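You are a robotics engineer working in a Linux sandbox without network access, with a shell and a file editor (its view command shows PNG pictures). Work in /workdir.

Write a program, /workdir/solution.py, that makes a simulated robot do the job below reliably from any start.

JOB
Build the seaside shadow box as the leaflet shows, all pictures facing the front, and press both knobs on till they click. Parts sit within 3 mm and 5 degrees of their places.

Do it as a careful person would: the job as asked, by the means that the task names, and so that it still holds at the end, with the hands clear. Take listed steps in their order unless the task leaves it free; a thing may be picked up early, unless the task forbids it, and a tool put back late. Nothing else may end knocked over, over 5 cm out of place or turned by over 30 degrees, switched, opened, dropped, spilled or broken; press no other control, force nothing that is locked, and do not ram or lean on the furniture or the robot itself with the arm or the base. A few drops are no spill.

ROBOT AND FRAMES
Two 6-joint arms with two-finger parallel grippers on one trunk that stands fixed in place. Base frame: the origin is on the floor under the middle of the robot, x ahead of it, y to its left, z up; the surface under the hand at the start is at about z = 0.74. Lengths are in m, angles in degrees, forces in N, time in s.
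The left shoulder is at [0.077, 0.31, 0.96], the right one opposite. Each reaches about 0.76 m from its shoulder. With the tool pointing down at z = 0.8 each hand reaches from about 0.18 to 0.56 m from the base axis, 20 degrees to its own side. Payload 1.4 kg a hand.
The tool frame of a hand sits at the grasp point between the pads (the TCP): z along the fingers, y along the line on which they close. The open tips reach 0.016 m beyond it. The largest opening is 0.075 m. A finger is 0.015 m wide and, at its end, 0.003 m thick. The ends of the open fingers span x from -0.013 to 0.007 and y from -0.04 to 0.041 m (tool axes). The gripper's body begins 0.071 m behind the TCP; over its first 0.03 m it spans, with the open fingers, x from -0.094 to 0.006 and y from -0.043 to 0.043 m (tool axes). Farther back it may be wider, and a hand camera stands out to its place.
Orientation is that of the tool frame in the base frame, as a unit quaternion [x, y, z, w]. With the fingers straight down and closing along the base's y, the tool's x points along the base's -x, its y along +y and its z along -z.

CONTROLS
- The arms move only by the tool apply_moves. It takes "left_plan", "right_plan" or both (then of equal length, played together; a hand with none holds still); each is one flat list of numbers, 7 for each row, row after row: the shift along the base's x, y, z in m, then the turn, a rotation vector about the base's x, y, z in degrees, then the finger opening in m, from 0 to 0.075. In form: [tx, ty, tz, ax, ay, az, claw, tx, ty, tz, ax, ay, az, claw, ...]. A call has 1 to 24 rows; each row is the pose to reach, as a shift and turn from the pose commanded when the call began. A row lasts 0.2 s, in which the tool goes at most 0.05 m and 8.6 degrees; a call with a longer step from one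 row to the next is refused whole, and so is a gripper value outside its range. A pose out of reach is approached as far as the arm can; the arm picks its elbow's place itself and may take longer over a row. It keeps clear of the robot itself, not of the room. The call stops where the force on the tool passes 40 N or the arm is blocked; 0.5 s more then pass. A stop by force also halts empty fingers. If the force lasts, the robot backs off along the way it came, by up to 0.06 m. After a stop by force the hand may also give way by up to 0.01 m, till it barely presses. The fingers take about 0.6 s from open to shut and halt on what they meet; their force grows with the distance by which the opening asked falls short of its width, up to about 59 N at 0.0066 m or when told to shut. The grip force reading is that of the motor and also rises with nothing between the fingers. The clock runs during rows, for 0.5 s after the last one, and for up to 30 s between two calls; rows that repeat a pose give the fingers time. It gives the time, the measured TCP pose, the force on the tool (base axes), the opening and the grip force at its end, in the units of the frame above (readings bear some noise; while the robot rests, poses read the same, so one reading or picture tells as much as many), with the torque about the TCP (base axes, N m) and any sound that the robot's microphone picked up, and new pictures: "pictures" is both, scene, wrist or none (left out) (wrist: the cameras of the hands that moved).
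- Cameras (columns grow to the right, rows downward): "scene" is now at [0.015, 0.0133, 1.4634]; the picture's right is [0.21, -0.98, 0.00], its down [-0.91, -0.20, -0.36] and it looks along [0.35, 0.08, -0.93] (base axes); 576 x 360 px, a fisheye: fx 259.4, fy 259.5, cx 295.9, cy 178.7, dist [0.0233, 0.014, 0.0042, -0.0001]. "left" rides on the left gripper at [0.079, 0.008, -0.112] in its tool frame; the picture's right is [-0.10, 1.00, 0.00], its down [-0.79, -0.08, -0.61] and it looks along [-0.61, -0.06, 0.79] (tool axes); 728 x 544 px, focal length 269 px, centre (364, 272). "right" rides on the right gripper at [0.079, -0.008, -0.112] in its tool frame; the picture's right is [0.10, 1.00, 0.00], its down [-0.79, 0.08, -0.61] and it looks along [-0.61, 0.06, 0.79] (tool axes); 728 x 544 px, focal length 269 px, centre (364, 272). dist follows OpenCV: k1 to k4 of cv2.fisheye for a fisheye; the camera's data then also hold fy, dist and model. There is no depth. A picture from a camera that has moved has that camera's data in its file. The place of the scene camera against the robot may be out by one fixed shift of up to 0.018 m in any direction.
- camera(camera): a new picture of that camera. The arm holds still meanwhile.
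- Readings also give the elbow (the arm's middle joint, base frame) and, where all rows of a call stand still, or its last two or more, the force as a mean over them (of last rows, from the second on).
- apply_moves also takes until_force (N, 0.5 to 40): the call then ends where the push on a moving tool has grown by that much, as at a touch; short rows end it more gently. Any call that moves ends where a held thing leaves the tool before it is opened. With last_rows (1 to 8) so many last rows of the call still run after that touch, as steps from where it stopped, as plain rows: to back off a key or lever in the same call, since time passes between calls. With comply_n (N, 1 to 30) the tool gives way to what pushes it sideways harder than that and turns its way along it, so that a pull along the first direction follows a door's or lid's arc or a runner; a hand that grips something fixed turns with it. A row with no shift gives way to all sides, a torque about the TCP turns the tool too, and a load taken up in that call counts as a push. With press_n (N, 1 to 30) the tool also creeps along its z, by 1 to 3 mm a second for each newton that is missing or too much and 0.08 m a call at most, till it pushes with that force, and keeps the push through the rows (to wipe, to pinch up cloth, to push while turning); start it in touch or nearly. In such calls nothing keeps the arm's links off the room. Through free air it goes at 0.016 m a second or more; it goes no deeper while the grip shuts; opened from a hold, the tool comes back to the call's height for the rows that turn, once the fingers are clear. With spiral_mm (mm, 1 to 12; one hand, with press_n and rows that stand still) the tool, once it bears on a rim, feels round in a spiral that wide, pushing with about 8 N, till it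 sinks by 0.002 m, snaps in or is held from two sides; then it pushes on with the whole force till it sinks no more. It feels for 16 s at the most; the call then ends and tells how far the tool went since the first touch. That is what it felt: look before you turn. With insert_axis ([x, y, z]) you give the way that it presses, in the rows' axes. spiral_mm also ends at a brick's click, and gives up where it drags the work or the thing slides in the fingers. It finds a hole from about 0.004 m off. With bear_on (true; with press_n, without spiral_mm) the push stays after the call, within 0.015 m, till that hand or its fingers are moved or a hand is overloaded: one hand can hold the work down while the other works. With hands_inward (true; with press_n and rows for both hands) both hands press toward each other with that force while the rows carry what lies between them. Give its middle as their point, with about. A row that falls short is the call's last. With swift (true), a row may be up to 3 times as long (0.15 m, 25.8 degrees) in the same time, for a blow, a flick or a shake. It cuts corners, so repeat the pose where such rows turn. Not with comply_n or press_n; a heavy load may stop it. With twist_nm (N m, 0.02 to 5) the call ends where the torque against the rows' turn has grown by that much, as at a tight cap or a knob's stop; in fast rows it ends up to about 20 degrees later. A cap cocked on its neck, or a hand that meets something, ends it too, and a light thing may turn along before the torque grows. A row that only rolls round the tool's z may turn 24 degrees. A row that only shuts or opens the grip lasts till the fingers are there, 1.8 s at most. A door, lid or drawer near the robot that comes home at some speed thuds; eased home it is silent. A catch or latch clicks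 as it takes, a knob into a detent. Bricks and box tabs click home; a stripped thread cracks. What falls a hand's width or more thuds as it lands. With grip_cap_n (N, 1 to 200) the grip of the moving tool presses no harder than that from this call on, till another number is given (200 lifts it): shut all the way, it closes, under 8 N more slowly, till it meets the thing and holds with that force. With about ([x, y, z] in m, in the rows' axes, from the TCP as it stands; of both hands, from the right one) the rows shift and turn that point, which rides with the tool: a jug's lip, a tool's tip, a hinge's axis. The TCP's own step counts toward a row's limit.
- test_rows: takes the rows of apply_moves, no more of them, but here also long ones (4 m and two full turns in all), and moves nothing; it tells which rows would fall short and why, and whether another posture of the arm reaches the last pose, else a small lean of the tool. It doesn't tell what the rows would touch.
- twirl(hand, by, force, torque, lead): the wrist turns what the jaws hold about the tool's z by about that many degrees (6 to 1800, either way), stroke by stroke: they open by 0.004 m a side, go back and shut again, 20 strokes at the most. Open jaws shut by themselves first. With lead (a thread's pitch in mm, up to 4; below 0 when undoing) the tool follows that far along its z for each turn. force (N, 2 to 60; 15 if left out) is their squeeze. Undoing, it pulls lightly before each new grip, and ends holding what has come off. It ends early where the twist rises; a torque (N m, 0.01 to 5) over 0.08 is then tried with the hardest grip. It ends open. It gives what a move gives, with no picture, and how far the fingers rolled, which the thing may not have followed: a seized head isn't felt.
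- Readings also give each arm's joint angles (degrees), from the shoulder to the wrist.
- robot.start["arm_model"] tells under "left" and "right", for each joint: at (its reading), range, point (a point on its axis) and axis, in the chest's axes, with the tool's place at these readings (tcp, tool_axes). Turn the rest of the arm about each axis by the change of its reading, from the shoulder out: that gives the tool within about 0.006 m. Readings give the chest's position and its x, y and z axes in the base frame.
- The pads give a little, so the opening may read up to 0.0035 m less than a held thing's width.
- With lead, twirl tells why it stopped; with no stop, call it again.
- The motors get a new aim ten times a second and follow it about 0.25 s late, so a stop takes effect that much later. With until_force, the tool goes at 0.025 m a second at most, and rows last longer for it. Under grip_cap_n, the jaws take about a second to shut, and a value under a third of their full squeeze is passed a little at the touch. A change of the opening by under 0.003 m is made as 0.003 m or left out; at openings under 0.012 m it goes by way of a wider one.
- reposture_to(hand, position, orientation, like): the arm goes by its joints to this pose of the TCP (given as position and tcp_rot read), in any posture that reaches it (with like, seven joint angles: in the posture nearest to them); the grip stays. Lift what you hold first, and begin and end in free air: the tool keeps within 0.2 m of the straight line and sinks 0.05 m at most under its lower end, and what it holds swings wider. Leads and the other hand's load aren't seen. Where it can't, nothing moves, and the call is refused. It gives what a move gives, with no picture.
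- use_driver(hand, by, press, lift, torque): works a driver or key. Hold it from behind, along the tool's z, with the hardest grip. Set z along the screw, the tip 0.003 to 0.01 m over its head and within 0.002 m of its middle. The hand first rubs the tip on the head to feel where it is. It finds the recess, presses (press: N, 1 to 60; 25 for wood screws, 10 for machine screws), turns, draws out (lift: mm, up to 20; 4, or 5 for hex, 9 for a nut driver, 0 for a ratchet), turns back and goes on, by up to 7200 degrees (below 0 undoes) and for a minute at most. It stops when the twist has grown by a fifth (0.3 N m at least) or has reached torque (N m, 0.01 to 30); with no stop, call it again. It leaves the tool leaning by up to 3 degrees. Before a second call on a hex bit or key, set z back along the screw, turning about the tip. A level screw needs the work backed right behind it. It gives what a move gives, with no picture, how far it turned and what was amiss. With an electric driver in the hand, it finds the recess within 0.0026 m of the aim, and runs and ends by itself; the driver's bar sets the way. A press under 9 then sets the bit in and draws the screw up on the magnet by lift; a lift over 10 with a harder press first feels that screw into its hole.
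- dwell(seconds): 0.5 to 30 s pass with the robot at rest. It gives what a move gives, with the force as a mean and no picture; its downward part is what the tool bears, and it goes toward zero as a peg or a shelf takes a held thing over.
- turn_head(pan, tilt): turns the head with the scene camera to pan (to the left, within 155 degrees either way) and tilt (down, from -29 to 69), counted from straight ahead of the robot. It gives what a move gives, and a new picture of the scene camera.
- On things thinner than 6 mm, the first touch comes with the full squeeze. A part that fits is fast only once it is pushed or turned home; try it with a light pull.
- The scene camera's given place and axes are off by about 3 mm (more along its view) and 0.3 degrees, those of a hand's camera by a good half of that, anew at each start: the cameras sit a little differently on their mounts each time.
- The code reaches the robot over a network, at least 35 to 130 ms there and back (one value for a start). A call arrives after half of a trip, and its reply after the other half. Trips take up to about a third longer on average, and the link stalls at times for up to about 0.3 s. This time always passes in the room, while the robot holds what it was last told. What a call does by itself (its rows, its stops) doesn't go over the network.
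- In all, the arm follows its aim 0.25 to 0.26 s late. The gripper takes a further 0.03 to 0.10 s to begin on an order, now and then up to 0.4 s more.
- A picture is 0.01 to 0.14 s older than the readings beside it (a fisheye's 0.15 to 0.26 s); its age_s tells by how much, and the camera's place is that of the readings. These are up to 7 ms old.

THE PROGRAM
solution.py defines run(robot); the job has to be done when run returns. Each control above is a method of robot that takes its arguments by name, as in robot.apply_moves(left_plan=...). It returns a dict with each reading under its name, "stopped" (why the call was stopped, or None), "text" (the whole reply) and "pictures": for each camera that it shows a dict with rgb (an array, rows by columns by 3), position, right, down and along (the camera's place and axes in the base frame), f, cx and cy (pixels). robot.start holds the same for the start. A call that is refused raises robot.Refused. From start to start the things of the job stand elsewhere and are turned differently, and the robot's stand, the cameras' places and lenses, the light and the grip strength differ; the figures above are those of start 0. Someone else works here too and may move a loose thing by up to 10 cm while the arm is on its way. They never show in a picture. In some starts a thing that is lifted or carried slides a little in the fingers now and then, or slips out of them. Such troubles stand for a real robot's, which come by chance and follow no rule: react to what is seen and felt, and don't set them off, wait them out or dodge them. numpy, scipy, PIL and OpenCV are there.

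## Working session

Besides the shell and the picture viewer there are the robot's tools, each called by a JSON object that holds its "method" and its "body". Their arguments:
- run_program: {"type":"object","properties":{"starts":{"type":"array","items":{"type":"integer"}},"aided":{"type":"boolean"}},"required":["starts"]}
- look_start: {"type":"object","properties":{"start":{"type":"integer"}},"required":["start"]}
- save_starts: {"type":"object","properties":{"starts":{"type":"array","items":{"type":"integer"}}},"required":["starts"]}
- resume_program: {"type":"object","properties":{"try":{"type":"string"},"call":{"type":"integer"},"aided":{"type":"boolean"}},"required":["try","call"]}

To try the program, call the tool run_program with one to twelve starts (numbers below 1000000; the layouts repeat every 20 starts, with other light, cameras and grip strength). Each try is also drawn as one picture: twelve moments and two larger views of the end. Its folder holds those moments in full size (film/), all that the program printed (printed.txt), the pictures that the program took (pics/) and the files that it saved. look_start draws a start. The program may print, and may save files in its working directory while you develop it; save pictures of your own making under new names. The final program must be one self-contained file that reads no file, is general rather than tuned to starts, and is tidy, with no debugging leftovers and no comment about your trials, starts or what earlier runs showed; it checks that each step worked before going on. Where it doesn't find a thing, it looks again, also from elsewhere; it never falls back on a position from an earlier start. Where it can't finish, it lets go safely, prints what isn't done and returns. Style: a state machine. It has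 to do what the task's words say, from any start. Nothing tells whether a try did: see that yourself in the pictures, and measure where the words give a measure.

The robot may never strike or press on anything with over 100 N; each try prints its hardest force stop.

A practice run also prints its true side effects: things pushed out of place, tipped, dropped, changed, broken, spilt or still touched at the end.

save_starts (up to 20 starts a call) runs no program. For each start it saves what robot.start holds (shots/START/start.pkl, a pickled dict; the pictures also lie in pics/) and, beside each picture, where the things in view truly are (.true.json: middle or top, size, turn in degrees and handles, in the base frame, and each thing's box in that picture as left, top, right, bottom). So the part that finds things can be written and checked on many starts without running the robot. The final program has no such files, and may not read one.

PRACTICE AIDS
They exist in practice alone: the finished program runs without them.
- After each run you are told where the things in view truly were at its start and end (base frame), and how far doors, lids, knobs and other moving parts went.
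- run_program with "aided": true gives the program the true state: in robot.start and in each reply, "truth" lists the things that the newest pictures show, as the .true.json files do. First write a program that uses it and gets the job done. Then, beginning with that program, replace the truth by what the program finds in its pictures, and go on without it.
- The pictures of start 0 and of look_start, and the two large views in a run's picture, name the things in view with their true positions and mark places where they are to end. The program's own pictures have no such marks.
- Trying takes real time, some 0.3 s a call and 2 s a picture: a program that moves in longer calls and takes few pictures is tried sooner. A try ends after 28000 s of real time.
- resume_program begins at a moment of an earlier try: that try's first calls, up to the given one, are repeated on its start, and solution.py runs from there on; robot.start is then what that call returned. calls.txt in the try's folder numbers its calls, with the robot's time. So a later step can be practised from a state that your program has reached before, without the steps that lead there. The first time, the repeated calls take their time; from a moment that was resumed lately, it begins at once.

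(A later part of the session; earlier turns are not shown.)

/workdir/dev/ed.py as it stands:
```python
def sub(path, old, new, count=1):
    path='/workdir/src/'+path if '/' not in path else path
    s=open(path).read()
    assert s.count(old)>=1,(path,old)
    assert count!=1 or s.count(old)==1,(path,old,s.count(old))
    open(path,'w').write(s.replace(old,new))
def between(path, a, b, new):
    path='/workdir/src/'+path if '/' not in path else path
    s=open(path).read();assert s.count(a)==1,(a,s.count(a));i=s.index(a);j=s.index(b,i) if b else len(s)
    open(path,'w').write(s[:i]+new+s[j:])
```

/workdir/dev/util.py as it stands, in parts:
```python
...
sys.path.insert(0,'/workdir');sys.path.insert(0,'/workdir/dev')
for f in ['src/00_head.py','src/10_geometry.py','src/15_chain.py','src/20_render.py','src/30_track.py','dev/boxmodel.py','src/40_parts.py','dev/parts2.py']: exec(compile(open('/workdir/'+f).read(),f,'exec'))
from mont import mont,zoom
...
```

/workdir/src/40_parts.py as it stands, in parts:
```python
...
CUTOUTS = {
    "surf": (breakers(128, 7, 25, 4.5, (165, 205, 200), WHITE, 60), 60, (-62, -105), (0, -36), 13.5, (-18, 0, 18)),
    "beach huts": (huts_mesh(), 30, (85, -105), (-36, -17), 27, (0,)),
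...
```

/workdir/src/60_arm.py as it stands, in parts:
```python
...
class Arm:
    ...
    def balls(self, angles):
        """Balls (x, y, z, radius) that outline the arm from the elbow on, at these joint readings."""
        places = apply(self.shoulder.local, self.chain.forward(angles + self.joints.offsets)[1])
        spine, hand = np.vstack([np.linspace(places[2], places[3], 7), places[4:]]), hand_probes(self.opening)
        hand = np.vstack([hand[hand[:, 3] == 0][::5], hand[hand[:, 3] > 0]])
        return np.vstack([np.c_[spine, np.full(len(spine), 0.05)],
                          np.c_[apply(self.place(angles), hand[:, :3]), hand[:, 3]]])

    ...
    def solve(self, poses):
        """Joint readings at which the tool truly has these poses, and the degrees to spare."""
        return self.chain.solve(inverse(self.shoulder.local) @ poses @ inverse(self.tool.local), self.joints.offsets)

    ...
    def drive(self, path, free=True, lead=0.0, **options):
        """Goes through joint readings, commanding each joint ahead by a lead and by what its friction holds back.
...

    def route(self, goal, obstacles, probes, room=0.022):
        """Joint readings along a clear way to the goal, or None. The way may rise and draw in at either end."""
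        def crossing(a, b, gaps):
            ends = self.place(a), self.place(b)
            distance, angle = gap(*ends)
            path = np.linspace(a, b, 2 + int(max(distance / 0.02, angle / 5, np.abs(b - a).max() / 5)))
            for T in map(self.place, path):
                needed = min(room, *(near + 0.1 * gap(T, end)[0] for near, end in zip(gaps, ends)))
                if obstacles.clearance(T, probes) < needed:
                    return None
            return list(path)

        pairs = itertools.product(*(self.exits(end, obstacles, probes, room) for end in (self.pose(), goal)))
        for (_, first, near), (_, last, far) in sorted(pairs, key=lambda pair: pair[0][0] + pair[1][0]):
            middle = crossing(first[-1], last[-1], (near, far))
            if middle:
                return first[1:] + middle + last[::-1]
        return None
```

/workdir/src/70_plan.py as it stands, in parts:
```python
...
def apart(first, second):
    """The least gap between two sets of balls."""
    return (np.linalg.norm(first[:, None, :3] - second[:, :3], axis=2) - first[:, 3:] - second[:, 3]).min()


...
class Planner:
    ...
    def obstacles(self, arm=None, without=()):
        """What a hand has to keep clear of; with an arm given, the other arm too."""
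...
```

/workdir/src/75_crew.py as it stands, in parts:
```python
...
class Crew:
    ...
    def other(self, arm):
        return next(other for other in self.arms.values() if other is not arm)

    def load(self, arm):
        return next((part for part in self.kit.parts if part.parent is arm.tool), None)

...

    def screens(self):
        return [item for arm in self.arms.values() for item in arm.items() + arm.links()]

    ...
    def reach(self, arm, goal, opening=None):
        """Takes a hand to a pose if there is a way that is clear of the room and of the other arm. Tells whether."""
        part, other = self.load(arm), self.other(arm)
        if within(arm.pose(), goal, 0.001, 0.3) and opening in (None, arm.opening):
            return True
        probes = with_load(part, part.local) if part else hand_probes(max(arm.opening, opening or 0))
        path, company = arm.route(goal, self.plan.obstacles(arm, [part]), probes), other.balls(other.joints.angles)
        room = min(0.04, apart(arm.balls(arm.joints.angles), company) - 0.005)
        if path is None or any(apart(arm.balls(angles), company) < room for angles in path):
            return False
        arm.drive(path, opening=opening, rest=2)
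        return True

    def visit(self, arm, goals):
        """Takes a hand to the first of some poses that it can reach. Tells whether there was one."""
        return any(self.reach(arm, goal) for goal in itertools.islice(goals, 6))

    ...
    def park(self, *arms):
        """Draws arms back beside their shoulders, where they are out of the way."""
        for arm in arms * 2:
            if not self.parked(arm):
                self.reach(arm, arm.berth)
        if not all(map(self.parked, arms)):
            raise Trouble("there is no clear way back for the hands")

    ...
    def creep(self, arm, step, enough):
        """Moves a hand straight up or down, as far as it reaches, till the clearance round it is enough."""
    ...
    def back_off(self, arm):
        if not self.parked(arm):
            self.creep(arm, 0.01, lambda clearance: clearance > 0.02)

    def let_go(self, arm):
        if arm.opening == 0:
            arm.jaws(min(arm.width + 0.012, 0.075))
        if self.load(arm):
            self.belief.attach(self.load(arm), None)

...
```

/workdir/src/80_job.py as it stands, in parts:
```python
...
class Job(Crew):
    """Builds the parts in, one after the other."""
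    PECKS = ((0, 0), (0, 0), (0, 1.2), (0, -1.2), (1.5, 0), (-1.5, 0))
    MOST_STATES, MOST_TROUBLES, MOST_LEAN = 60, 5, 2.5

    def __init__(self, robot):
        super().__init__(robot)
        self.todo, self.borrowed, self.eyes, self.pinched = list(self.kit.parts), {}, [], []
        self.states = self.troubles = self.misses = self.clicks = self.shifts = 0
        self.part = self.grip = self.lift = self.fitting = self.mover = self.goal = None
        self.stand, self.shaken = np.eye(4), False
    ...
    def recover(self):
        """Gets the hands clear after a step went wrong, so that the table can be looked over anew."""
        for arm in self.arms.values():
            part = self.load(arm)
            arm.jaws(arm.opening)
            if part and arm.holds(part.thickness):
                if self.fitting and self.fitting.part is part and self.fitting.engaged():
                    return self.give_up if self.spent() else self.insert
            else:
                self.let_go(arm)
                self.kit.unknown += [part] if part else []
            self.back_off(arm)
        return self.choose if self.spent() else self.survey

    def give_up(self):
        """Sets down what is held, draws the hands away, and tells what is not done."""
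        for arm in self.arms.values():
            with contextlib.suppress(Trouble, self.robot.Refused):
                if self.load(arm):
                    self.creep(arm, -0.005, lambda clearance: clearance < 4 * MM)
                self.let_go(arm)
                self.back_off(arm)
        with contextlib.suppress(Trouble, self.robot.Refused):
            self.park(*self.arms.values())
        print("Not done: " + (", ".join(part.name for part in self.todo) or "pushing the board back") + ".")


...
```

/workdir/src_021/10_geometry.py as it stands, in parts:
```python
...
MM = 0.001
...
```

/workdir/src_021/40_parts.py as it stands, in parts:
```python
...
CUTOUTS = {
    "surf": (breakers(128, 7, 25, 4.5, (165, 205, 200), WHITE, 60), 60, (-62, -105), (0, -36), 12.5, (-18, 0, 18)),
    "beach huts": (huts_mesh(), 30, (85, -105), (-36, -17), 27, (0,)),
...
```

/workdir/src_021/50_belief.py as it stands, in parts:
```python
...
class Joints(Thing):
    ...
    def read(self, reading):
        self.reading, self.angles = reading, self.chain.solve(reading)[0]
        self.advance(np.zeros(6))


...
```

```bash
cd /workdir && grep -h "STATE insert" runs/01[6-9]*/log.txt runs/02*/log.txt | awk '{print}' | sed -E 's/.*STATE insert (.*) in hand (.*) eyes.*/\1 \2/' | python3 -c "
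import sys,re
rows=[]
for l in sys.stdin:
    m=re.match(r'(.*) \((.*)\)\((.*)\)',l)
    if m: rows.append((m.group(1),[float(x) for x in (m.group(2)+' '+m.group(3)).split()]))
print(len(rows))
for n,v in rows:
    if max(abs(x) for x in v[:3])>2.5 or max(abs(x) for x in v[3:5])>3.5: print(n,v)
"; grep -n "STATE insert" runs/01[6-9]*/log.txt runs/02*/log.txt | awk -F'[()]' '{split($2,a," "); split($4,b," "); if (a[1]>2.5||a[1]<-2.5||a[3]>2.5||a[3]<-2.5||b[2]>3.5||b[2]<-3.5) print $0}' | cut -c1-150
```

```text
158
sky [0.4, 0.0, 4.9, -0.2, 0.1, 0.0]
pane [-1.4, -0.1, 4.7, 1.0, 0.9, 0.1]
big wheel [3.0, -0.1, 1.7, 0.8, 0.2, 0.0]
pane [0.4, 0.0, 6.6, -0.4, 0.9, -0.1]
surf [-0.9, -0.0, 4.9, 1.0, 4.4, -0.4]
right side panel [2.8, -0.0, 2.4, -0.5, -1.8, 0.1]
sky [4.2, -0.4, 3.3, -0.7, 1.5, 0.1]
wave [3.0, -0.0, 6.9, 0.7, 1.2, -0.0]
right side panel [-0.2, 0.0, 3.6, -0.3, -3.3, -0.0]
front knob [-1.0, 0.0, 2.9, -0.0, 0.7, 0.2]
back knob [-1.3, 0.2, -0.7, 2.4, -3.6, 0.1]
back knob [-1.3, 0.3, -0.8, 2.6, -4.3, -0.1]
back knob [-1.3, 0.4, -1.0, 2.7, -5.0, -0.2]
wave [0.8, -0.0, 4.0, 0.7, -0.7, 0.0]
left side panel [2.6, -0.0, 4.9, -0.2, 1.0, -0.0]
sky [-1.0, 0.0, -2.9, 0.6, 0.1, -0.0]
back knob [-1.7, 0.0, 2.9, 0.3, 0.1, 0.3]
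pane [2.7, -0.0, 1.3, 0.3, 0.3, 0.0]
boat [-2.6, 0.0, 0.3, -0.7, -0.7, -0.1]
back knob [-2.6, 0.0, 4.5, -0.1, 1.5, -0.1]
surf [-3.1, 0.0, 0.6, 0.9, -0.6, 0.0]
front knob [-2.5, 0.0, 4.6, 0.9, 0.7, -0.3]
runs/018_start1/log.txt:518: 439  804 STATE insert sky in hand (0.4 0.0 4.9)(-0.2 0.1 0.0) eyes 2
runs/018_start1/log.txt:566: 480  877 STATE insert pane in hand (-1.4 -0.1 4.7)(1.0 0.9 0.1) eyes 2
runs/018_start2/log.txt:310: 250  412 STATE insert big wheel in hand (3.0 -0.1 1.7)(0.8 0.2 0.0) eyes 2
runs/018_start2/log.txt:524: 447  748 STATE insert pane in hand (0.4 0.0 6.6)(-0.4 0.9 -0.1) eyes 2
runs/018_start4/log.txt:291: 260  570 STATE insert surf in hand (-0.9 -0.0 4.9)(1.0 4.4 -0.4) eyes 2
runs/018_start4/log.txt:625: 532 1006 STATE insert right side panel in hand (2.8 -0.0 2.4)(-0.5 -1.8 0.1) eyes 2
runs/018_start4/log.txt:712: 604 1154 STATE insert sky in hand (4.2 -0.4 3.3)(-0.7 1.5 0.1) eyes 2
runs/018_start6/log.txt:183: 138  277 STATE insert wave in hand (3.0 -0.0 6.9)(0.7 1.2 -0.0) eyes 2
runs/018_start6/log.txt:464: 366  653 STATE insert right side panel in hand (-0.2 0.0 3.6)(-0.3 -3.3 -0.0) eyes 2
runs/018_start6/log.txt:646: 523  904 STATE insert front knob in hand (-1.0 0.0 2.9)(-0.0 0.7 0.2) eyes 1
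runs/018_start6/log.txt:764: 623 1107 STATE insert back knob in hand (-1.3 0.2 -0.7)(2.4 -3.6 0.1) eyes 1
runs/018_start6/log.txt:781: 634 1139 STATE insert back knob in hand (-1.3 0.3 -0.8)(2.6 -4.3 -0.1) eyes 1
runs/018_start6/log.txt:798: 645 1173 STATE insert back knob in hand (-1.3 0.4 -1.0)(2.7 -5.0 -0.2) eyes 1
runs/021_start15/log.txt:200: 163  311 STATE insert wave in hand (0.8 -0.0 4.0)(0.7 -0.7 0.0) eyes 2
runs/021_start15/log.txt:425: 337  591 STATE insert left side panel in hand (2.6 -0.0 4.9)(-0.2 1.0 -0.0) eyes 2
runs/021_start6/log.txt:546: 430  720 STATE insert sky in hand (-1.0 0.0 -2.9)(0.6 0.1 -0.0) eyes 2
runs/021_start6/log.txt:751: 581 1114 STATE insert back knob in hand (-1.7 0.0 2.9)(0.3 0.1 0.3) eyes 1
runs/021_start9/log.txt:617: 496  924 STATE insert pane in hand (2.7 -0.0 1.3)(0.3 0.3 0.0) eyes 2
runs/022_start10/log.txt:158: 129  223 STATE insert boat in hand (-2.6 0.0 0.3)(-0.7 -0.7 -0.1) eyes 2
runs/022_start10/log.txt:689: 539 1162 STATE insert back knob in hand (-2.6 0.0 4.5)(-0.1 1.5 -0.1) eyes 1
runs/022_start4/log.txt:68:  56  109 STATE insert surf in hand (-3.1 0.0 0.6)(0.9 -0.6 0.0) eyes 2
runs/022_start8/log.txt:714: 547 1258 STATE insert front knob in hand (-2.5 0.0 4.6)(0.9 0.7 -0.3) eyes 1
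```

```bash
cd /workdir && cat runs/012_start3/printed.txt | cut -c1-400; head -30 runs/012_start3/log.txt | cut -c1-220; ls runs/012_start3 runs/012_start3/film; tail -8 runs/012_start3/calls.txt
```

```text
Trouble: the left arm was stopped: stopped in row 13 (left hand): the held thing left the tool; the commanded pose is now the measured one
left: 14 real 83 s
   0    0 STATE survey surf 
   1    2   travel left (0.186 0.480 0.990) (-1.0 1.8 -0.4)(0.1 0.1 0.3) q (-55 -2 104 78 90 0) off (0.0 0.0 0.0 0.0 0.0 0.0) w75.0
   2    4   travel right (0.186 -0.480 0.990) (-1.4 -0.4 -1.6)(0.1 -0.1 0.1) q (-55 -1 103 78 90 0) off (0.0 0.0 0.0 0.0 0.0 0.0) w75.0
   3    9   seek cutout board True (0.409 0.195 0.740) -89 
   3   10   seek panel board True (0.370 -0.443 0.740) -92 err(12 -2 -0) y-0.3 t0/0
   3   11   seek box True (0.454 -0.122 0.740) -64 err(10 0 -1) y-0.3 t0/0
   3   11   seek leaflet True (0.607 -0.039 0.740) -99 
   3   12   seek top frame True (0.272 -0.400 0.756) -22 err(10 -0 2) y0.6 t7/7
   3   12   seek front knob True (0.308 -0.554 0.747) 0 err(11 -4 -1) y79.0 t0/0
   3   12   seek back knob True (0.360 -0.566 0.747) 0 err(11 -3 -1) y55.0 t0/0
   3   12 STATE calibrate surf 
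   4   15   travel right (0.332 -0.426 0.957) (3.2 -0.6 1.2)(-0.4 -0.2 0.1) q (-26 9 99 65 89 5) off (0.0 0.0 0.0 0.0 0.0 0.0) w75.0
   5   17   look#0 panel board 500:0.99 d23.4 (10.3 9.4 7.0)(4.8 -1.0 0.3) err(2 -3 -0) y-0.2 t0/0 
   5   17   fingers True (-1.5 1.8 1.5)(0.3 -0.1 0.1)
   6   20   travel right (0.403 -0.142 0.957) (1.3 0.2 2.0)(-0.4 0.5 0.1) q (23 24 79 66 89 3) off (1.3 2.1 -1.6 3.2 0.7 1.5) w75.0
   7   22   look#1 box 500:0.35 d3.2 (-9.3 -3.8 0.8)(0.2 1.3 0.2) err(-3 -5 -1) y0.0 t0/0 BAD:cutout board 500:0.23,panel board 500:0.00,beach huts 198:0.25,boat 154:0.15,lighthouse 242:0.03,big wheel 321:0.03,sky 446:0.
   7   23   seek box True (0.438 -0.110 0.740) -64 err(-6 12 -1) y-0.3 t0/0
   7   23   look#2 box 500:0.93 d0.5 (-0.1 0.4 -1.0)(0.5 -0.0 -0.0) err(-6 10 -1) y0.4 t0/0 BAD:cutout board 500:0.31,beach huts 203:0.28,pier 234:0.39,lighthouse 229:0.21,big wheel 308:0.18
   7   23   fingers True (-1.6 1.8 1.6)(0.3 -0.1 0.1)
   9   29   travel right (0.186 -0.480 0.990) (1.9 1.8 2.4)(-0.3 0.9 -0.5) q (-56 -6 108 73 88 -1) off (0.7 2.4 -2.0 3.6 1.3 0.1) w75.0
  11   34   travel left (0.349 0.200 0.957) (2.6 -0.2 1.1)(-0.1 -0.5 0.2) q (18 11 97 66 90 5) off (0.0 0.0 0.0 0.0 0.0 0.0) w75.0
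  12   36   look#3 cutout board 500:0.97 d25.2 (-1.6 -11.5 -4.0)(-3.7 -1.4 -0.4) err(-2 -4 -1) y0.1 t0/0 BAD:box 500:0.12
  12   36   fingers True (-0.1 -1.0 1.4)(0.2 0.1 0.1)
  13   40   travel left (0.386 -0.053 0.946) (-1.4 -3.5 0.1)(0.3 -0.6 -0.2) q (44 44 52 68 87 3) off (2.0 -1.4 0.7 -2.0 2.2 1.4) w75.0
  14   42   look#4 box 500:0.15 d2.8 (-3.2 -5.9 4.4)(-1.4 -0.0 -0.4) err(-1 10 -1) y-0.4 t0/0 
  14   43   seek box True (0.443 -0.127 0.740) -64 err(-1 -5 -1) y-0.3 t0/0
  14   43   look#5 box 500:0.86 d0.5 (-0.1 -0.0 0.4)(0.0 0.0 0.0) err(-1 -5 -1) y-0.4 t0/0 
  14   43   fingers True (-0.1 -0.9 1.6)(0.3 0.1 0.1)
  14   43 STATE pick surf x0 lean-30 yaw180
  16   51   travel left (0.294 0.254 0.803) (2.8 0.7 -0.8)(0.6 -0.5 -0.1) q (-2 9 139 36 58 -90) off (2.1 -0.7 0.3 -2.6 2.8 1.2) w22.1
runs/012_start3:
calls.txt
film
film.png
log.txt
pics
printed.txt
snaps.pkl
solution.py

runs/012_start3/film:
00_0s.png
01_8s.png
02_10s.png
03_16s.png
04_21s.png
05_28s.png
06_40s.png
07_47s.png
08_53s.png
09_63s.png
10_70s.png
11_70s.png
23 55.5 s apply_moves
24 57.3 s apply_moves
25 57.4 s camera
26 62.8 s apply_moves
27 65.5 s apply_moves
28 65.6 s camera
29 66.8 s apply_moves
30 70.1 s apply_moves
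```

View /workdir/runs/012_start3/film.png

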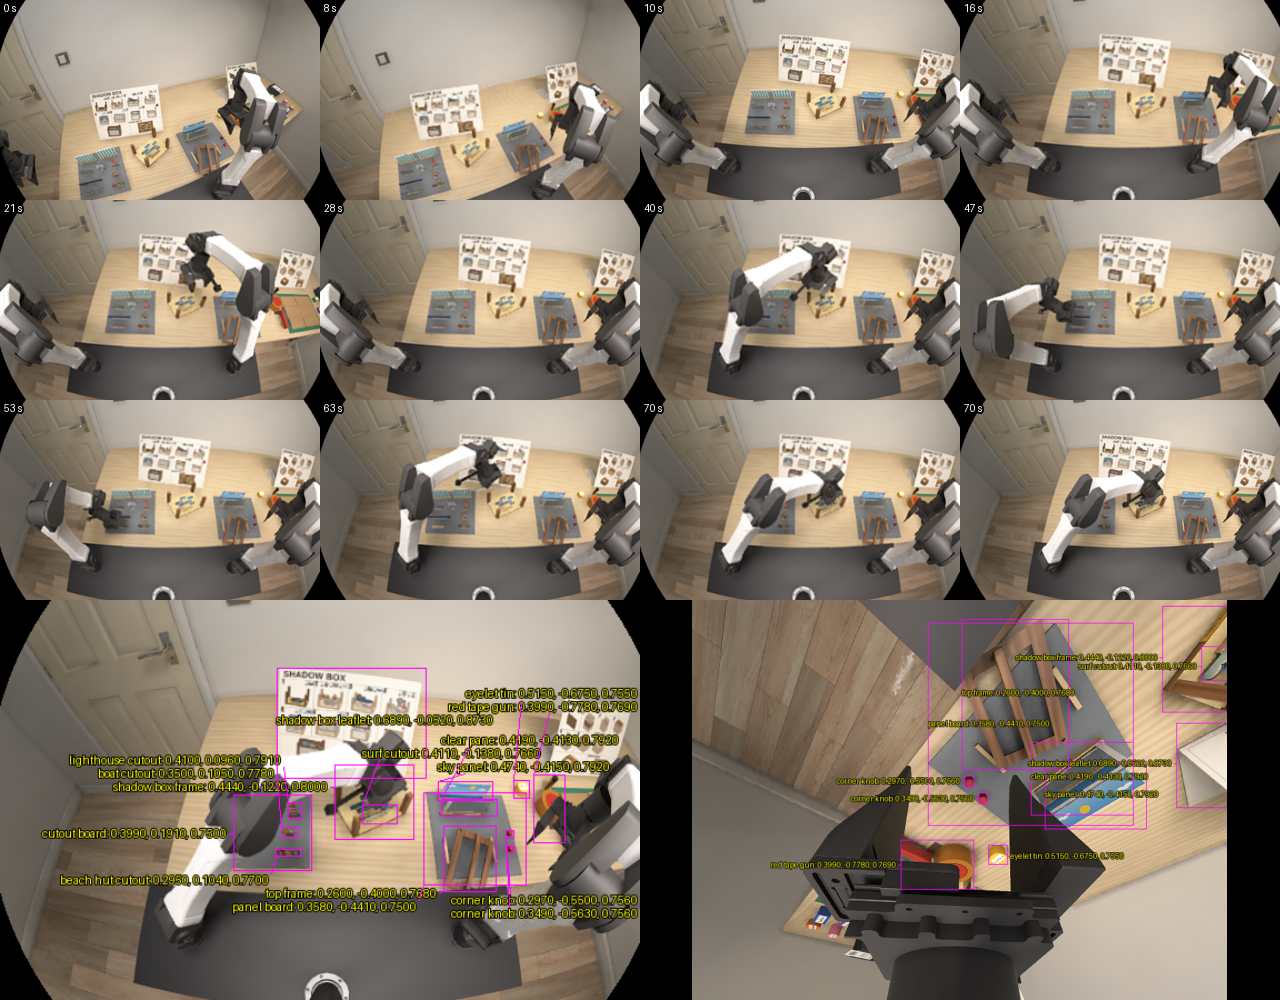

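```bash
cd /workdir && python3 - <<'E'
exec(open('/workdir/dev/ed.py').read())
sub('40_parts.py','(0, -36), 13.5,','(0, -36), 12.5,')
between('60_arm.py','    def route(','        def crossing','''    def routes(self, goal, obstacles, probes, room=0.022):
        """Clear ways to the goal, as joint readings, the shortest first. A way may rise and draw in at either end."""
''')
sub('60_arm.py','''                return first[1:] + middle + last[::-1]
        return None
''','''                yield first[1:] + middle + last[::-1]
''')
between('75_crew.py','        path, company = arm.route','    def visit','''        company = other.balls(other.joints.angles)
        room = min(0.04, apart(arm.balls(arm.joints.angles), company) - 0.005)
        if apart(arm.balls(arm.solve(goal)[0]), company) > room:
            for path in itertools.islice(arm.routes(goal, self.plan.obstacles(arm, [part]), probes), 12):
                if all(apart(arm.balls(angles), company) > room for angles in path):
                    arm.drive(path, opening=opening, rest=2)
                    return True
        return False

''')
sub('75_crew.py','''    def screens(self):''','''    def free_first(self, arms):
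        return sorted(arms, key=lambda arm: self.load(arm) is not None)

    def screens(self):''')
sub('75_crew.py','for arm in arms * 2:','for arm in self.free_first(arms) * 2:')
between('80_job.py','''        for arm in self.arms.values():
            with contextlib.suppress''','''        print("Not done: " +''','''        for arm in self.free_first(self.arms.values()) * 2:
            with contextlib.suppress(Trouble, self.robot.Refused):
                if self.load(arm):
                    self.creep(arm, -0.005, lambda clearance: clearance < 4 * MM)
                self.let_go(arm)
                self.back_off(arm)
                self.park(arm)
''')
sub('80_job.py','(1.5, 0), (-1.5, 0))','(2, 0), (-2, 0))')
E
./build.sh dev/dbg.py; (python3 dev/mock.py 9 > /tmp/m9.txt 2>&1 & python3 dev/mock.py 11 > /tmp/m11.txt 2>&1; wait); tail -n 5 /tmp/m9.txt /tmp/m11.txt; grep -c "NO WAY" /tmp/mock9/log.txt /tmp/mock11/log.txt; grep "STATE insert" /tmp/mock9/log.txt /tmp/mock11/log.txt | awk '{print $NF}' | tr '\n' ' '
```

```text
2747 solution.py
==> /tmp/m9.txt <==
The shadow box is built, and both knobs have clicked.
left: 0 real 242 s

==> /tmp/m11.txt <==
The shadow box is built, and both knobs have clicked.
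left: 0 real 231 s
/tmp/mock9/log.txt:6
/tmp/mock11/log.txt:1
2 2 2 2 2 2 2 1 1 1 2 2 2 2 1 1 1 2 2 2 2 2 2 2 1 1 1 2 2 2 2 1 1 1 
```

{"method": "run_program", "body": {"starts": [9,11,12,13,14,16,17,18], "aided": true}}

```text
start 9: the program ran to its end; ended at 1209 s after 657 calls; force stops 0; side effects: none; picture: runs/024_start9/film.png
truly, at the start (base frame, m): shadow box frame middle [0.456, -0.013, 0.8], turned -132.0 degrees; surf cutout middle [0.33, 0.399, 0.76], turned -89.0 degrees; beach hut cutout middle [0.332, 0.252, 0.77], turned -89.0 degrees; boat cutout middle [0.387, 0.253, 0.778], turned -89.0 degrees; wave cutout middle [0.385, 0.4, 0.765], turned -89.0 degrees; pier cutout middle [0.445, 0.413, 0.778], turned -89.0 degrees; lighthouse cutout middle [0.447, 0.243, 0.791], turned -89.0 degrees; big wheel cutout middle [0.446, 0.323, 0.791], turned -89.0 degrees; striped side panel middle [0.52, 0.405, 0.792], turned -89.0 degrees; striped side panel middle [0.522, 0.273, 0.792], turned -89.0 degrees; sky panel middle [0.539, -0.291, 0.792], turned -92.0 degrees; clear pane middle [0.484, -0.289, 0.792], turned -92.0 degrees; top frame middle [0.351, -0.221, 0.761], turned -179.0 degrees; corner knob middle [0.313, -0.416, 0.756], turned 60.0 degrees; corner knob middle [0.48, -0.417, 0.756], turned 9.0 degrees; panel board middle [0.422, -0.316, 0.75], turned -92.0 degrees
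truly, at the end (base frame, m): shadow box frame middle [0.381, -0.009, 0.8], turned -135.0 degrees; surf cutout middle [0.356, 0.016, 0.766], turned -135.0 degrees; beach hut cutout middle [0.395, 0.028, 0.776], turned -135.0 degrees; boat cutout middle [0.343, -0.024, 0.784], turned -135.0 degrees; wave cutout middle [0.382, -0.01, 0.771], turned -135.0 degrees; pier cutout middle [0.418, 0.0, 0.784], turned -135.0 degrees; lighthouse cutout middle [0.366, -0.062, 0.799], turned -135.0 degrees; big wheel cutout middle [0.405, -0.038, 0.797], turned -135.0 degrees; striped side panel middle [0.323, -0.067, 0.798], turned 135.0 degrees; striped side panel middle [0.44, 0.049, 0.798], turned -45.0 degrees; sky panel middle [0.421, -0.05, 0.798], turned -135.0 degrees; clear pane middle [0.342, 0.031, 0.798], turned -135.0 degrees; top frame middle [0.382, -0.009, 0.858], turned -135.0 degrees; corner knob middle [0.4, 0.086, 0.859], turned -50.0 degrees; corner knob middle [0.363, -0.105, 0.859], turned -97.0 degrees; cutout board middle [0.437, 0.338, 0.75], turned -89.0 degrees
Trouble: the fingers closed to 0.0 mm on the lighthouse.
Trouble: the fingers closed to 0.0 mm on the lighthouse.
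The shadow box is built, and both knobs have clicked.
left: 0 real 1752 s

start 11: the program ran to its end; ended at 1 s after 12 calls; force stops 0; side effects: none; picture: runs/024_start11/film.png
truly, at the start (base frame, m): shadow box frame middle [0.479, -0.038, 0.8], turned -143.0 degrees; surf cutout middle [0.331, 0.301, 0.76], turned -86.0 degrees; beach hut cutout middle [0.342, 0.155, 0.77], turned -86.0 degrees; boat cutout middle [0.397, 0.159, 0.778], turned -86.0 degrees; wave cutout middle [0.386, 0.305, 0.765], turned -86.0 degrees; pier cutout middle [0.445, 0.323, 0.778], turned -86.0 degrees; lighthouse cutout middle [0.458, 0.153, 0.791], turned -86.0 degrees; big wheel cutout middle [0.452, 0.233, 0.791], turned -86.0 degrees; striped side panel middle [0.521, 0.319, 0.792], turned -86.0 degrees; striped side panel middle [0.53, 0.188, 0.792], turned -86.0 degrees; sky panel middle [0.55, -0.315, 0.792], turned -88.0 degrees; clear pane middle [0.495, -0.317, 0.792], turned -88.0 degrees; top frame middle [0.368, -0.277, 0.767], turned 148.0 degrees; corner knob middle [0.383, -0.443, 0.756], turned 168.0 degrees; corner knob middle [0.525, -0.453, 0.756], turned 142.0 degrees; panel board middle [0.436, -0.349, 0.75], turned -88.0 degrees
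truly, at the end (base frame, m): shadow box frame middle [0.479, -0.038, 0.8], turned -143.0 degrees; surf cutout middle [0.331, 0.301, 0.76], turned -86.0 degrees; beach hut cutout middle [0.342, 0.155, 0.77], turned -86.0 degrees; boat cutout middle [0.397, 0.159, 0.778], turned -86.0 degrees; wave cutout middle [0.386, 0.305, 0.765], turned -86.0 degrees; pier cutout middle [0.445, 0.323, 0.778], turned -86.0 degrees; lighthouse cutout middle [0.458, 0.153, 0.791], turned -86.0 degrees; big wheel cutout middle [0.452, 0.233, 0.791], turned -86.0 degrees; striped side panel middle [0.521, 0.319, 0.792], turned -86.0 degrees; striped side panel middle [0.53, 0.188, 0.792], turned -86.0 degrees; sky panel middle [0.55, -0.315, 0.792], turned -88.0 degrees; clear pane middle [0.495, -0.317, 0.792], turned -88.0 degrees; top frame middle [0.368, -0.277, 0.767], turned 148.0 degrees; corner knob middle [0.383, -0.443, 0.756], turned 168.0 degrees; corner knob middle [0.525, -0.453, 0.756], turned 142.0 degrees; panel board middle [0.436, -0.349, 0.75], turned -88.0 degrees
Trouble: 0.0751 is not a number from 0 to 0.075.
Trouble: 0.0751 is not a number from 0 to 0.075.
Trouble: 0.0751 is not a number from 0 to 0.075.
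Trouble: 0.0751 is not a number from 0 to 0.075.
Trouble: 0.0751 is not a number from 0 to 0.075.
Trouble: 0.0751 is not a number from 0 to 0.075.
Trouble: 0.0751 is not a number from 0 to 0.075.
Trouble: 0.0751 is not a number from 0 to 0.075.
Not done: surf, beach huts, boat, wave, pier, lighthouse, big wheel, left side panel, right side panel, sky, pane, top frame, front knob, back knob.
left: 14 real 1 s

start 12: the program ran to its end; ended at 1069 s after 583 calls; force stops 0; side effects: none; picture: runs/024_start12/film.png
truly, at the start (base frame, m): shadow box frame middle [0.496, -0.003, 0.8], turned -161.0 degrees; surf cutout middle [0.34, 0.369, 0.76], turned -88.0 degrees; beach hut cutout middle [0.345, 0.222, 0.77], turned -88.0 degrees; boat cutout middle [0.4, 0.224, 0.778], turned -88.0 degrees; wave cutout middle [0.395, 0.371, 0.765], turned -88.0 degrees; pier cutout middle [0.455, 0.386, 0.778], turned -88.0 degrees; lighthouse cutout middle [0.461, 0.216, 0.791], turned -88.0 degrees; big wheel cutout middle [0.458, 0.296, 0.791], turned -88.0 degrees; striped side panel middle [0.53, 0.379, 0.792], turned -88.0 degrees; striped side panel middle [0.535, 0.248, 0.792], turned -88.0 degrees; sky panel middle [0.531, -0.314, 0.792], turned -93.0 degrees; clear pane middle [0.476, -0.311, 0.792], turned -93.0 degrees; top frame middle [0.316, -0.233, 0.765], turned 9.0 degrees; corner knob middle [0.323, -0.437, 0.756], turned -93.0 degrees; corner knob middle [0.372, -0.457, 0.756], turned -25.0 degrees; panel board middle [0.414, -0.337, 0.75], turned -93.0 degrees
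truly, at the end (base frame, m): shadow box frame middle [0.37, -0.013, 0.8], turned -128.0 degrees; surf cutout middle [0.341, 0.009, 0.766], turned -128.0 degrees; beach hut cutout middle [0.378, 0.026, 0.776], turned -128.0 degrees; boat cutout middle [0.333, -0.032, 0.784], turned -128.0 degrees; wave cutout middle [0.37, -0.013, 0.771], turned -128.0 degrees; pier cutout middle [0.404, 0.001, 0.784], turned -128.0 degrees; lighthouse cutout middle [0.357, -0.064, 0.797], turned -128.0 degrees; big wheel cutout middle [0.397, -0.038, 0.797], turned -128.0 degrees; striped side panel middle [0.32, -0.078, 0.798], turned 142.0 degrees; striped side panel middle [0.42, 0.053, 0.798], turned -38.0 degrees; sky panel middle [0.414, -0.047, 0.798], turned -128.0 degrees; clear pane middle [0.325, 0.022, 0.798], turned -128.0 degrees; top frame middle [0.37, -0.012, 0.858], turned 52.0 degrees; corner knob middle [0.363, -0.11, 0.859], turned -11.0 degrees; corner knob middle [0.376, 0.085, 0.859], turned 27.0 degrees; panel board middle [0.414, -0.337, 0.75], turned -93.0 degrees
The shadow box is built, and both knobs have clicked.
left: 0 real 1697 s

start 13: the program ran to its end; ended at 1491 s after 783 calls; force stops 0; side effects: none; picture: runs/024_start13/film.png
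truly, at the start (base frame, m): shadow box frame middle [0.45, 0.073, 0.8], turned -158.0 degrees; surf cutout middle [0.321, 0.386, 0.76], turned -87.0 degrees; beach hut cutout middle [0.328, 0.239, 0.77], turned -87.0 degrees; boat cutout middle [0.383, 0.242, 0.778], turned -87.0 degrees; wave cutout middle [0.376, 0.389, 0.765], turned -87.0 degrees; pier cutout middle [0.436, 0.404, 0.778], turned -87.0 degrees; lighthouse cutout middle [0.444, 0.235, 0.791], turned -87.0 degrees; big wheel cutout middle [0.44, 0.314, 0.791], turned -87.0 degrees; striped side panel middle [0.511, 0.399, 0.792], turned -87.0 degrees; striped side panel middle [0.517, 0.267, 0.792], turned -87.0 degrees; sky panel middle [0.517, -0.189, 0.792], turned -91.0 degrees; clear pane middle [0.462, -0.189, 0.792], turned -91.0 degrees; top frame middle [0.298, -0.149, 0.765], turned 84.0 degrees; corner knob middle [0.316, -0.322, 0.756], turned -91.0 degrees; corner knob middle [0.41, -0.307, 0.756], turned -78.0 degrees; panel board middle [0.402, -0.218, 0.75], turned -91.0 degrees
truly, at the end (base frame, m): shadow box frame middle [0.303, 0.056, 0.8], turned -90.0 degrees; surf cutout middle [0.267, 0.056, 0.766], turned -90.0 degrees; beach hut cutout middle [0.286, 0.092, 0.776], turned -90.0 degrees; boat cutout middle [0.286, 0.018, 0.784], turned -90.0 degrees; wave cutout middle [0.304, 0.055, 0.771], turned -90.0 degrees; pier cutout middle [0.322, 0.087, 0.784], turned -90.0 degrees; lighthouse cutout middle [0.327, 0.008, 0.797], turned -90.0 degrees; big wheel cutout middle [0.343, 0.052, 0.797], turned -90.0 degrees; striped side panel middle [0.303, -0.026, 0.798], turned -180.0 degrees; sky panel middle [0.359, 0.056, 0.798], turned -90.0 degrees; clear pane middle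 [0.247, 0.055, 0.798], turned -90.0 degrees; top frame middle [0.303, 0.055, 0.858], turned 90.0 degrees; corner knob middle [0.357, -0.025, 0.859], turned -150.0 degrees; corner knob middle [0.248, 0.136, 0.859], turned 163.0 degrees; cutout board middle [0.429, 0.329, 0.75], turned -87.0 degrees; red tape gun middle [0.449, -0.627, 0.769], turned 0.0 degrees
truly, parts that move: brown carton left bottom flap turns from 90 (shut) to 0 (open) degrees: 0 at the start, 0 to 0 on the way, 0 at the end
Trouble: the pane is not seen in its place.
Trouble: the front knob does not sit right.
The shadow box is built, and both knobs have clicked.
Not done: the big wheel still leans in its socket.
left: 0 real 2340 s

start 14: the program ran to its end; ended at 1022 s after 541 calls; force stops 0; side effects: none; picture: runs/024_start14/film.png
truly, at the start (base frame, m): shadow box frame middle [0.458, -0.132, 0.8], turned 50.0 degrees; surf cutout middle [0.327, 0.278, 0.76], turned -92.0 degrees; beach hut cutout middle [0.321, 0.131, 0.77], turned -92.0 degrees; boat cutout middle [0.376, 0.129, 0.778], turned -92.0 degrees; wave cutout middle [0.382, 0.276, 0.765], turned -92.0 degrees; pier cutout middle [0.442, 0.286, 0.778], turned -92.0 degrees; lighthouse cutout middle [0.435, 0.116, 0.791], turned -92.0 degrees; big wheel cutout middle [0.439, 0.196, 0.791], turned -92.0 degrees; striped side panel middle [0.517, 0.274, 0.792], turned -92.0 degrees; striped side panel middle [0.512, 0.142, 0.792], turned -92.0 degrees; sky panel middle [0.538, -0.412, 0.792], turned -88.0 degrees; clear pane middle [0.483, -0.414, 0.792], turned -88.0 degrees; top frame middle [0.308, -0.432, 0.767], turned 80.0 degrees; corner knob middle [0.444, -0.566, 0.756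], turned -177.0 degrees; corner knob middle [0.495, -0.546, 0.756], turned 161.0 degrees; cutout board middle [0.429, 0.212, 0.75], turned -92.0 degrees
truly, at the end (base frame, m): shadow box frame middle [0.36, -0.061, 0.8], turned 52.0 degrees; surf cutout middle [0.388, -0.083, 0.766], turned 52.0 degrees; beach hut cutout middle [0.351, -0.1, 0.776], turned 52.0 degrees; boat cutout middle [0.397, -0.041, 0.784], turned 52.0 degrees; wave cutout middle [0.359, -0.06, 0.771], turned 52.0 degrees; pier cutout middle [0.325, -0.074, 0.784], turned 52.0 degrees; lighthouse cutout middle [0.373, -0.01, 0.797], turned 52.0 degrees; big wheel cutout middle [0.333, -0.035, 0.797], turned 52.0 degrees; striped side panel middle [0.41, 0.004, 0.798], turned 142.0 degrees; striped side panel middle [0.309, -0.126, 0.798], turned -38.0 degrees; sky panel middle [0.315, -0.026, 0.798], turned 52.0 degrees; clear pane middle [0.404, -0.096, 0.798], turned 52.0 degrees; top frame middle [0.36, -0.061, 0.858], turned -128.0 degrees; corner knob middle [0.353, -0.158, 0.859], turned 87.0 degrees; corner knob middle [0.366, 0.036, 0.859], turned -117.0 degrees; panel board middle [0.424, -0.446, 0.75], turned -88.0 degrees
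The shadow box is built, and both knobs have clicked.
left: 0 real 1615 s

start 16: the program ran to its end; ended at 2 s after 12 calls; force stops 0; side effects: none; picture: runs/024_start16/film.png
truly, at the start (base frame, m): shadow box frame middle [0.494, -0.031, 0.8], turned -92.0 degrees; surf cutout middle [0.339, 0.338, 0.76], turned -94.0 degrees; beach hut cutout middle [0.328, 0.191, 0.77], turned -94.0 degrees; boat cutout middle [0.383, 0.187, 0.778], turned -94.0 degrees; wave cutout middle [0.393, 0.334, 0.765], turned -94.0 degrees; pier cutout middle [0.454, 0.342, 0.778], turned -94.0 degrees; lighthouse cutout middle [0.442, 0.173, 0.791], turned -94.0 degrees; big wheel cutout middle [0.448, 0.253, 0.791], turned -94.0 degrees; striped side panel middle [0.528, 0.328, 0.792], turned -94.0 degrees; striped side panel middle [0.519, 0.196, 0.792], turned -94.0 degrees; sky panel middle [0.531, -0.339, 0.792], turned -93.0 degrees; clear pane middle [0.476, -0.337, 0.792], turned -93.0 degrees; top frame middle [0.356, -0.332, 0.77], turned -93.0 degrees; corner knob middle [0.381, -0.448, 0.756], turned 53.0 degrees; corner knob middle [0.425, -0.452, 0.756], turned -111.0 degrees; panel board middle [0.415, -0.364, 0.75], turned -93.0 degrees
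truly, at the end (base frame, m): shadow box frame middle [0.494, -0.031, 0.8], turned -92.0 degrees; surf cutout middle [0.339, 0.338, 0.76], turned -94.0 degrees; beach hut cutout middle [0.328, 0.191, 0.77], turned -94.0 degrees; boat cutout middle [0.383, 0.187, 0.778], turned -94.0 degrees; wave cutout middle [0.393, 0.334, 0.765], turned -94.0 degrees; pier cutout middle [0.454, 0.342, 0.778], turned -94.0 degrees; lighthouse cutout middle [0.442, 0.173, 0.791], turned -94.0 degrees; big wheel cutout middle [0.448, 0.253, 0.791], turned -94.0 degrees; striped side panel middle [0.528, 0.328, 0.792], turned -94.0 degrees; striped side panel middle [0.519, 0.196, 0.792], turned -94.0 degrees; sky panel middle [0.531, -0.339, 0.792], turned -93.0 degrees; clear pane middle [0.476, -0.337, 0.792], turned -93.0 degrees; top frame middle [0.356, -0.332, 0.77], turned -93.0 degrees; corner knob middle [0.381, -0.448, 0.756], turned 53.0 degrees; corner knob middle [0.425, -0.452, 0.756], turned -111.0 degrees; panel board middle [0.415, -0.364, 0.75], turned -93.0 degrees
Trouble: 0.0751 is not a number from 0 to 0.075.
Trouble: 0.0751 is not a number from 0 to 0.075.
Trouble: 0.0751 is not a number from 0 to 0.075.
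Trouble: 0.0751 is not a number from 0 to 0.075.
Trouble: 0.0751 is not a number from 0 to 0.075.
Trouble: 0.0751 is not a number from 0 to 0.075.
Trouble: 0.0751 is not a number from 0 to 0.075.
Trouble: 0.0751 is not a number from 0 to 0.075.
Not done: surf, beach huts, boat, wave, pier, lighthouse, big wheel, left side panel, right side panel, sky, pane, top frame, front knob, back knob.
left: 14 real 1 s

start 17: the program ran to its end; ended at 1675 s after 844 calls; force stops 0; side effects: none; picture: runs/024_start17/film.png
truly, at the start (base frame, m): shadow box frame middle [0.458, -0.071, 0.8], turned -120.0 degrees; surf cutout middle [0.334, 0.277, 0.76], turned -96.0 degrees; beach hut cutout middle [0.319, 0.131, 0.77], turned -96.0 degrees; boat cutout middle [0.374, 0.125, 0.778], turned -96.0 degrees; wave cutout middle [0.389, 0.271, 0.765], turned -96.0 degrees; pier cutout middle [0.45, 0.278, 0.778], turned -96.0 degrees; lighthouse cutout middle [0.433, 0.109, 0.791], turned -96.0 degrees; big wheel cutout middle [0.441, 0.189, 0.791], turned -96.0 degrees; striped side panel middle [0.524, 0.262, 0.792], turned -96.0 degrees; striped side panel middle [0.51, 0.131, 0.792], turned -96.0 degrees; sky panel middle [0.528, -0.359, 0.792], turned -85.0 degrees; clear pane middle [0.473, -0.364, 0.792], turned -85.0 degrees; top frame middle [0.336, -0.359, 0.77], turned -120.0 degrees; corner knob middle [0.451, -0.494, 0.756], turned -152.0 degrees; corner knob middle [0.521, -0.501, 0.756], turned 177.0 degrees; panel board middle [0.415, -0.398, 0.75], turned -85.0 degrees
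truly, at the end (base frame, m): shadow box frame middle [0.386, -0.214, 0.809], turned 173.0 degrees; surf cutout middle [0.393, -0.18, 0.774], turned 173.0 degrees; beach hut cutout middle [0.425, -0.201, 0.787], turned 173.0 degrees; boat cutout middle [0.352, -0.191, 0.79], turned 173.0 degrees; wave cutout middle [0.388, -0.215, 0.781], turned 173.0 degrees; pier cutout middle [0.416, -0.235, 0.796], turned 173.0 degrees; lighthouse cutout middle [0.336, -0.225, 0.802], turned 173.0 degrees; big wheel cutout middle [0.377, -0.247, 0.807], turned 173.0 degrees; striped side panel middle [0.304, -0.203, 0.8], turned 82.0 degrees; striped side panel middle [0.467, -0.225, 0.814], turned -98.0 degrees; sky panel middle [0.378, -0.269, 0.809], turned 173.0 degrees; clear pane middle [0.472, -0.367, 0.792], turned -85.0 degrees; top frame middle [0.315, -0.405, 0.767], turned -104.0 degrees; corner knob middle [0.451, -0.496, 0.756], turned -151.0 degrees; corner knob middle [0.521, -0.503, 0.756], turned 178.0 degrees; panel board middle [0.414, -0.402, 0.75], turned -85.0 degrees
Trouble: the pane does not go in.
Trouble: the box is not in sight.
Trouble: the box is not in sight.
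Trouble: the box is not in sight.
Trouble: the box is not in sight.
Trouble: the box is not in sight.
Trouble: the pane does not go in.
Trouble: the pane does not go in.
Not done: pane, top frame, front knob, back knob.
left: 4 real 3136 s

start 18: the program ran to its end; ended at 1023 s after 522 calls; force stops 0; side effects: none; picture: runs/024_start18/film.png
truly, at the start (base frame, m): shadow box frame middle [0.37, -0.02, 0.8], turned -5.0 degrees; surf cutout middle [0.284, 0.354, 0.76], turned -94.0 degrees; beach hut cutout middle [0.273, 0.207, 0.77], turned -94.0 degrees; boat cutout middle [0.328, 0.203, 0.778], turned -94.0 degrees; wave cutout middle [0.339, 0.35, 0.765], turned -94.0 degrees; pier cutout middle [0.4, 0.358, 0.778], turned -94.0 degrees; lighthouse cutout middle [0.387, 0.188, 0.791], turned -94.0 degrees; big wheel cutout middle [0.393, 0.268, 0.791], turned -94.0 degrees; striped side panel middle [0.474, 0.343, 0.792], turned -94.0 degrees; striped side panel middle [0.464, 0.211, 0.792], turned -94.0 degrees; sky panel middle [0.491, -0.32, 0.792], turned -81.0 degrees; clear pane middle [0.437, -0.329, 0.792], turned -81.0 degrees; top frame middle [0.282, -0.322, 0.767], turned -167.0 degrees; corner knob middle [0.34, -0.473, 0.756], turned 116.0 degrees; corner knob middle [0.41, -0.478, 0.756], turned 69.0 degrees; panel board middle [0.382, -0.368, 0.75], turned -81.0 degrees
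truly, at the end (base frame, m): shadow box frame middle [0.311, -0.405, 0.824], turned -4.0 degrees; surf cutout middle [0.31, -0.432, 0.782], turned -4.0 degrees; beach hut cutout middle [0.273, -0.601, 0.742], turned -165.0 degrees; boat cutout middle [0.365, -0.42, 0.799], turned 17.0 degrees; wave cutout middle [0.311, -0.398, 0.796], turned -4.0 degrees; pier cutout middle [0.268, -0.395, 0.812], turned -1.0 degrees; lighthouse cutout middle [0.338, -0.407, 0.819], turned -26.0 degrees; big wheel cutout middle [0.284, -0.394, 0.816], turned -29.0 degrees; striped side panel middle [0.394, -0.41, 0.823], turned 87.0 degrees; striped side panel middle [0.229, -0.4, 0.821], turned -93.0 degrees; sky panel middle [0.533, -0.313, 0.765], turned -72.0 degrees; clear pane middle [0.497, -0.319, 0.761], turned -83.0 degrees; top frame middle [0.26, -0.339, 0.761], turned 174.0 degrees; corner knob middle [0.35, -0.47, 0.756], turned 116.0 degrees; corner knob middle [0.419, -0.472, 0.756], turned 66.0 degrees; panel board middle [0.397, -0.361, 0.75], turned -83.0 degrees
Trouble: the box is not in sight.
Trouble: the box is not in sight.
Trouble: the box is not in sight.
Trouble: the box is not in sight.
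Trouble: the box is not in sight.
Trouble: the box is not in sight.
Trouble: the panel board is not in sight.
Trouble: the panel board is not in sight.
Not done: sky, pane, top frame, front knob, back knob.
left: 5 real 1785 s
```

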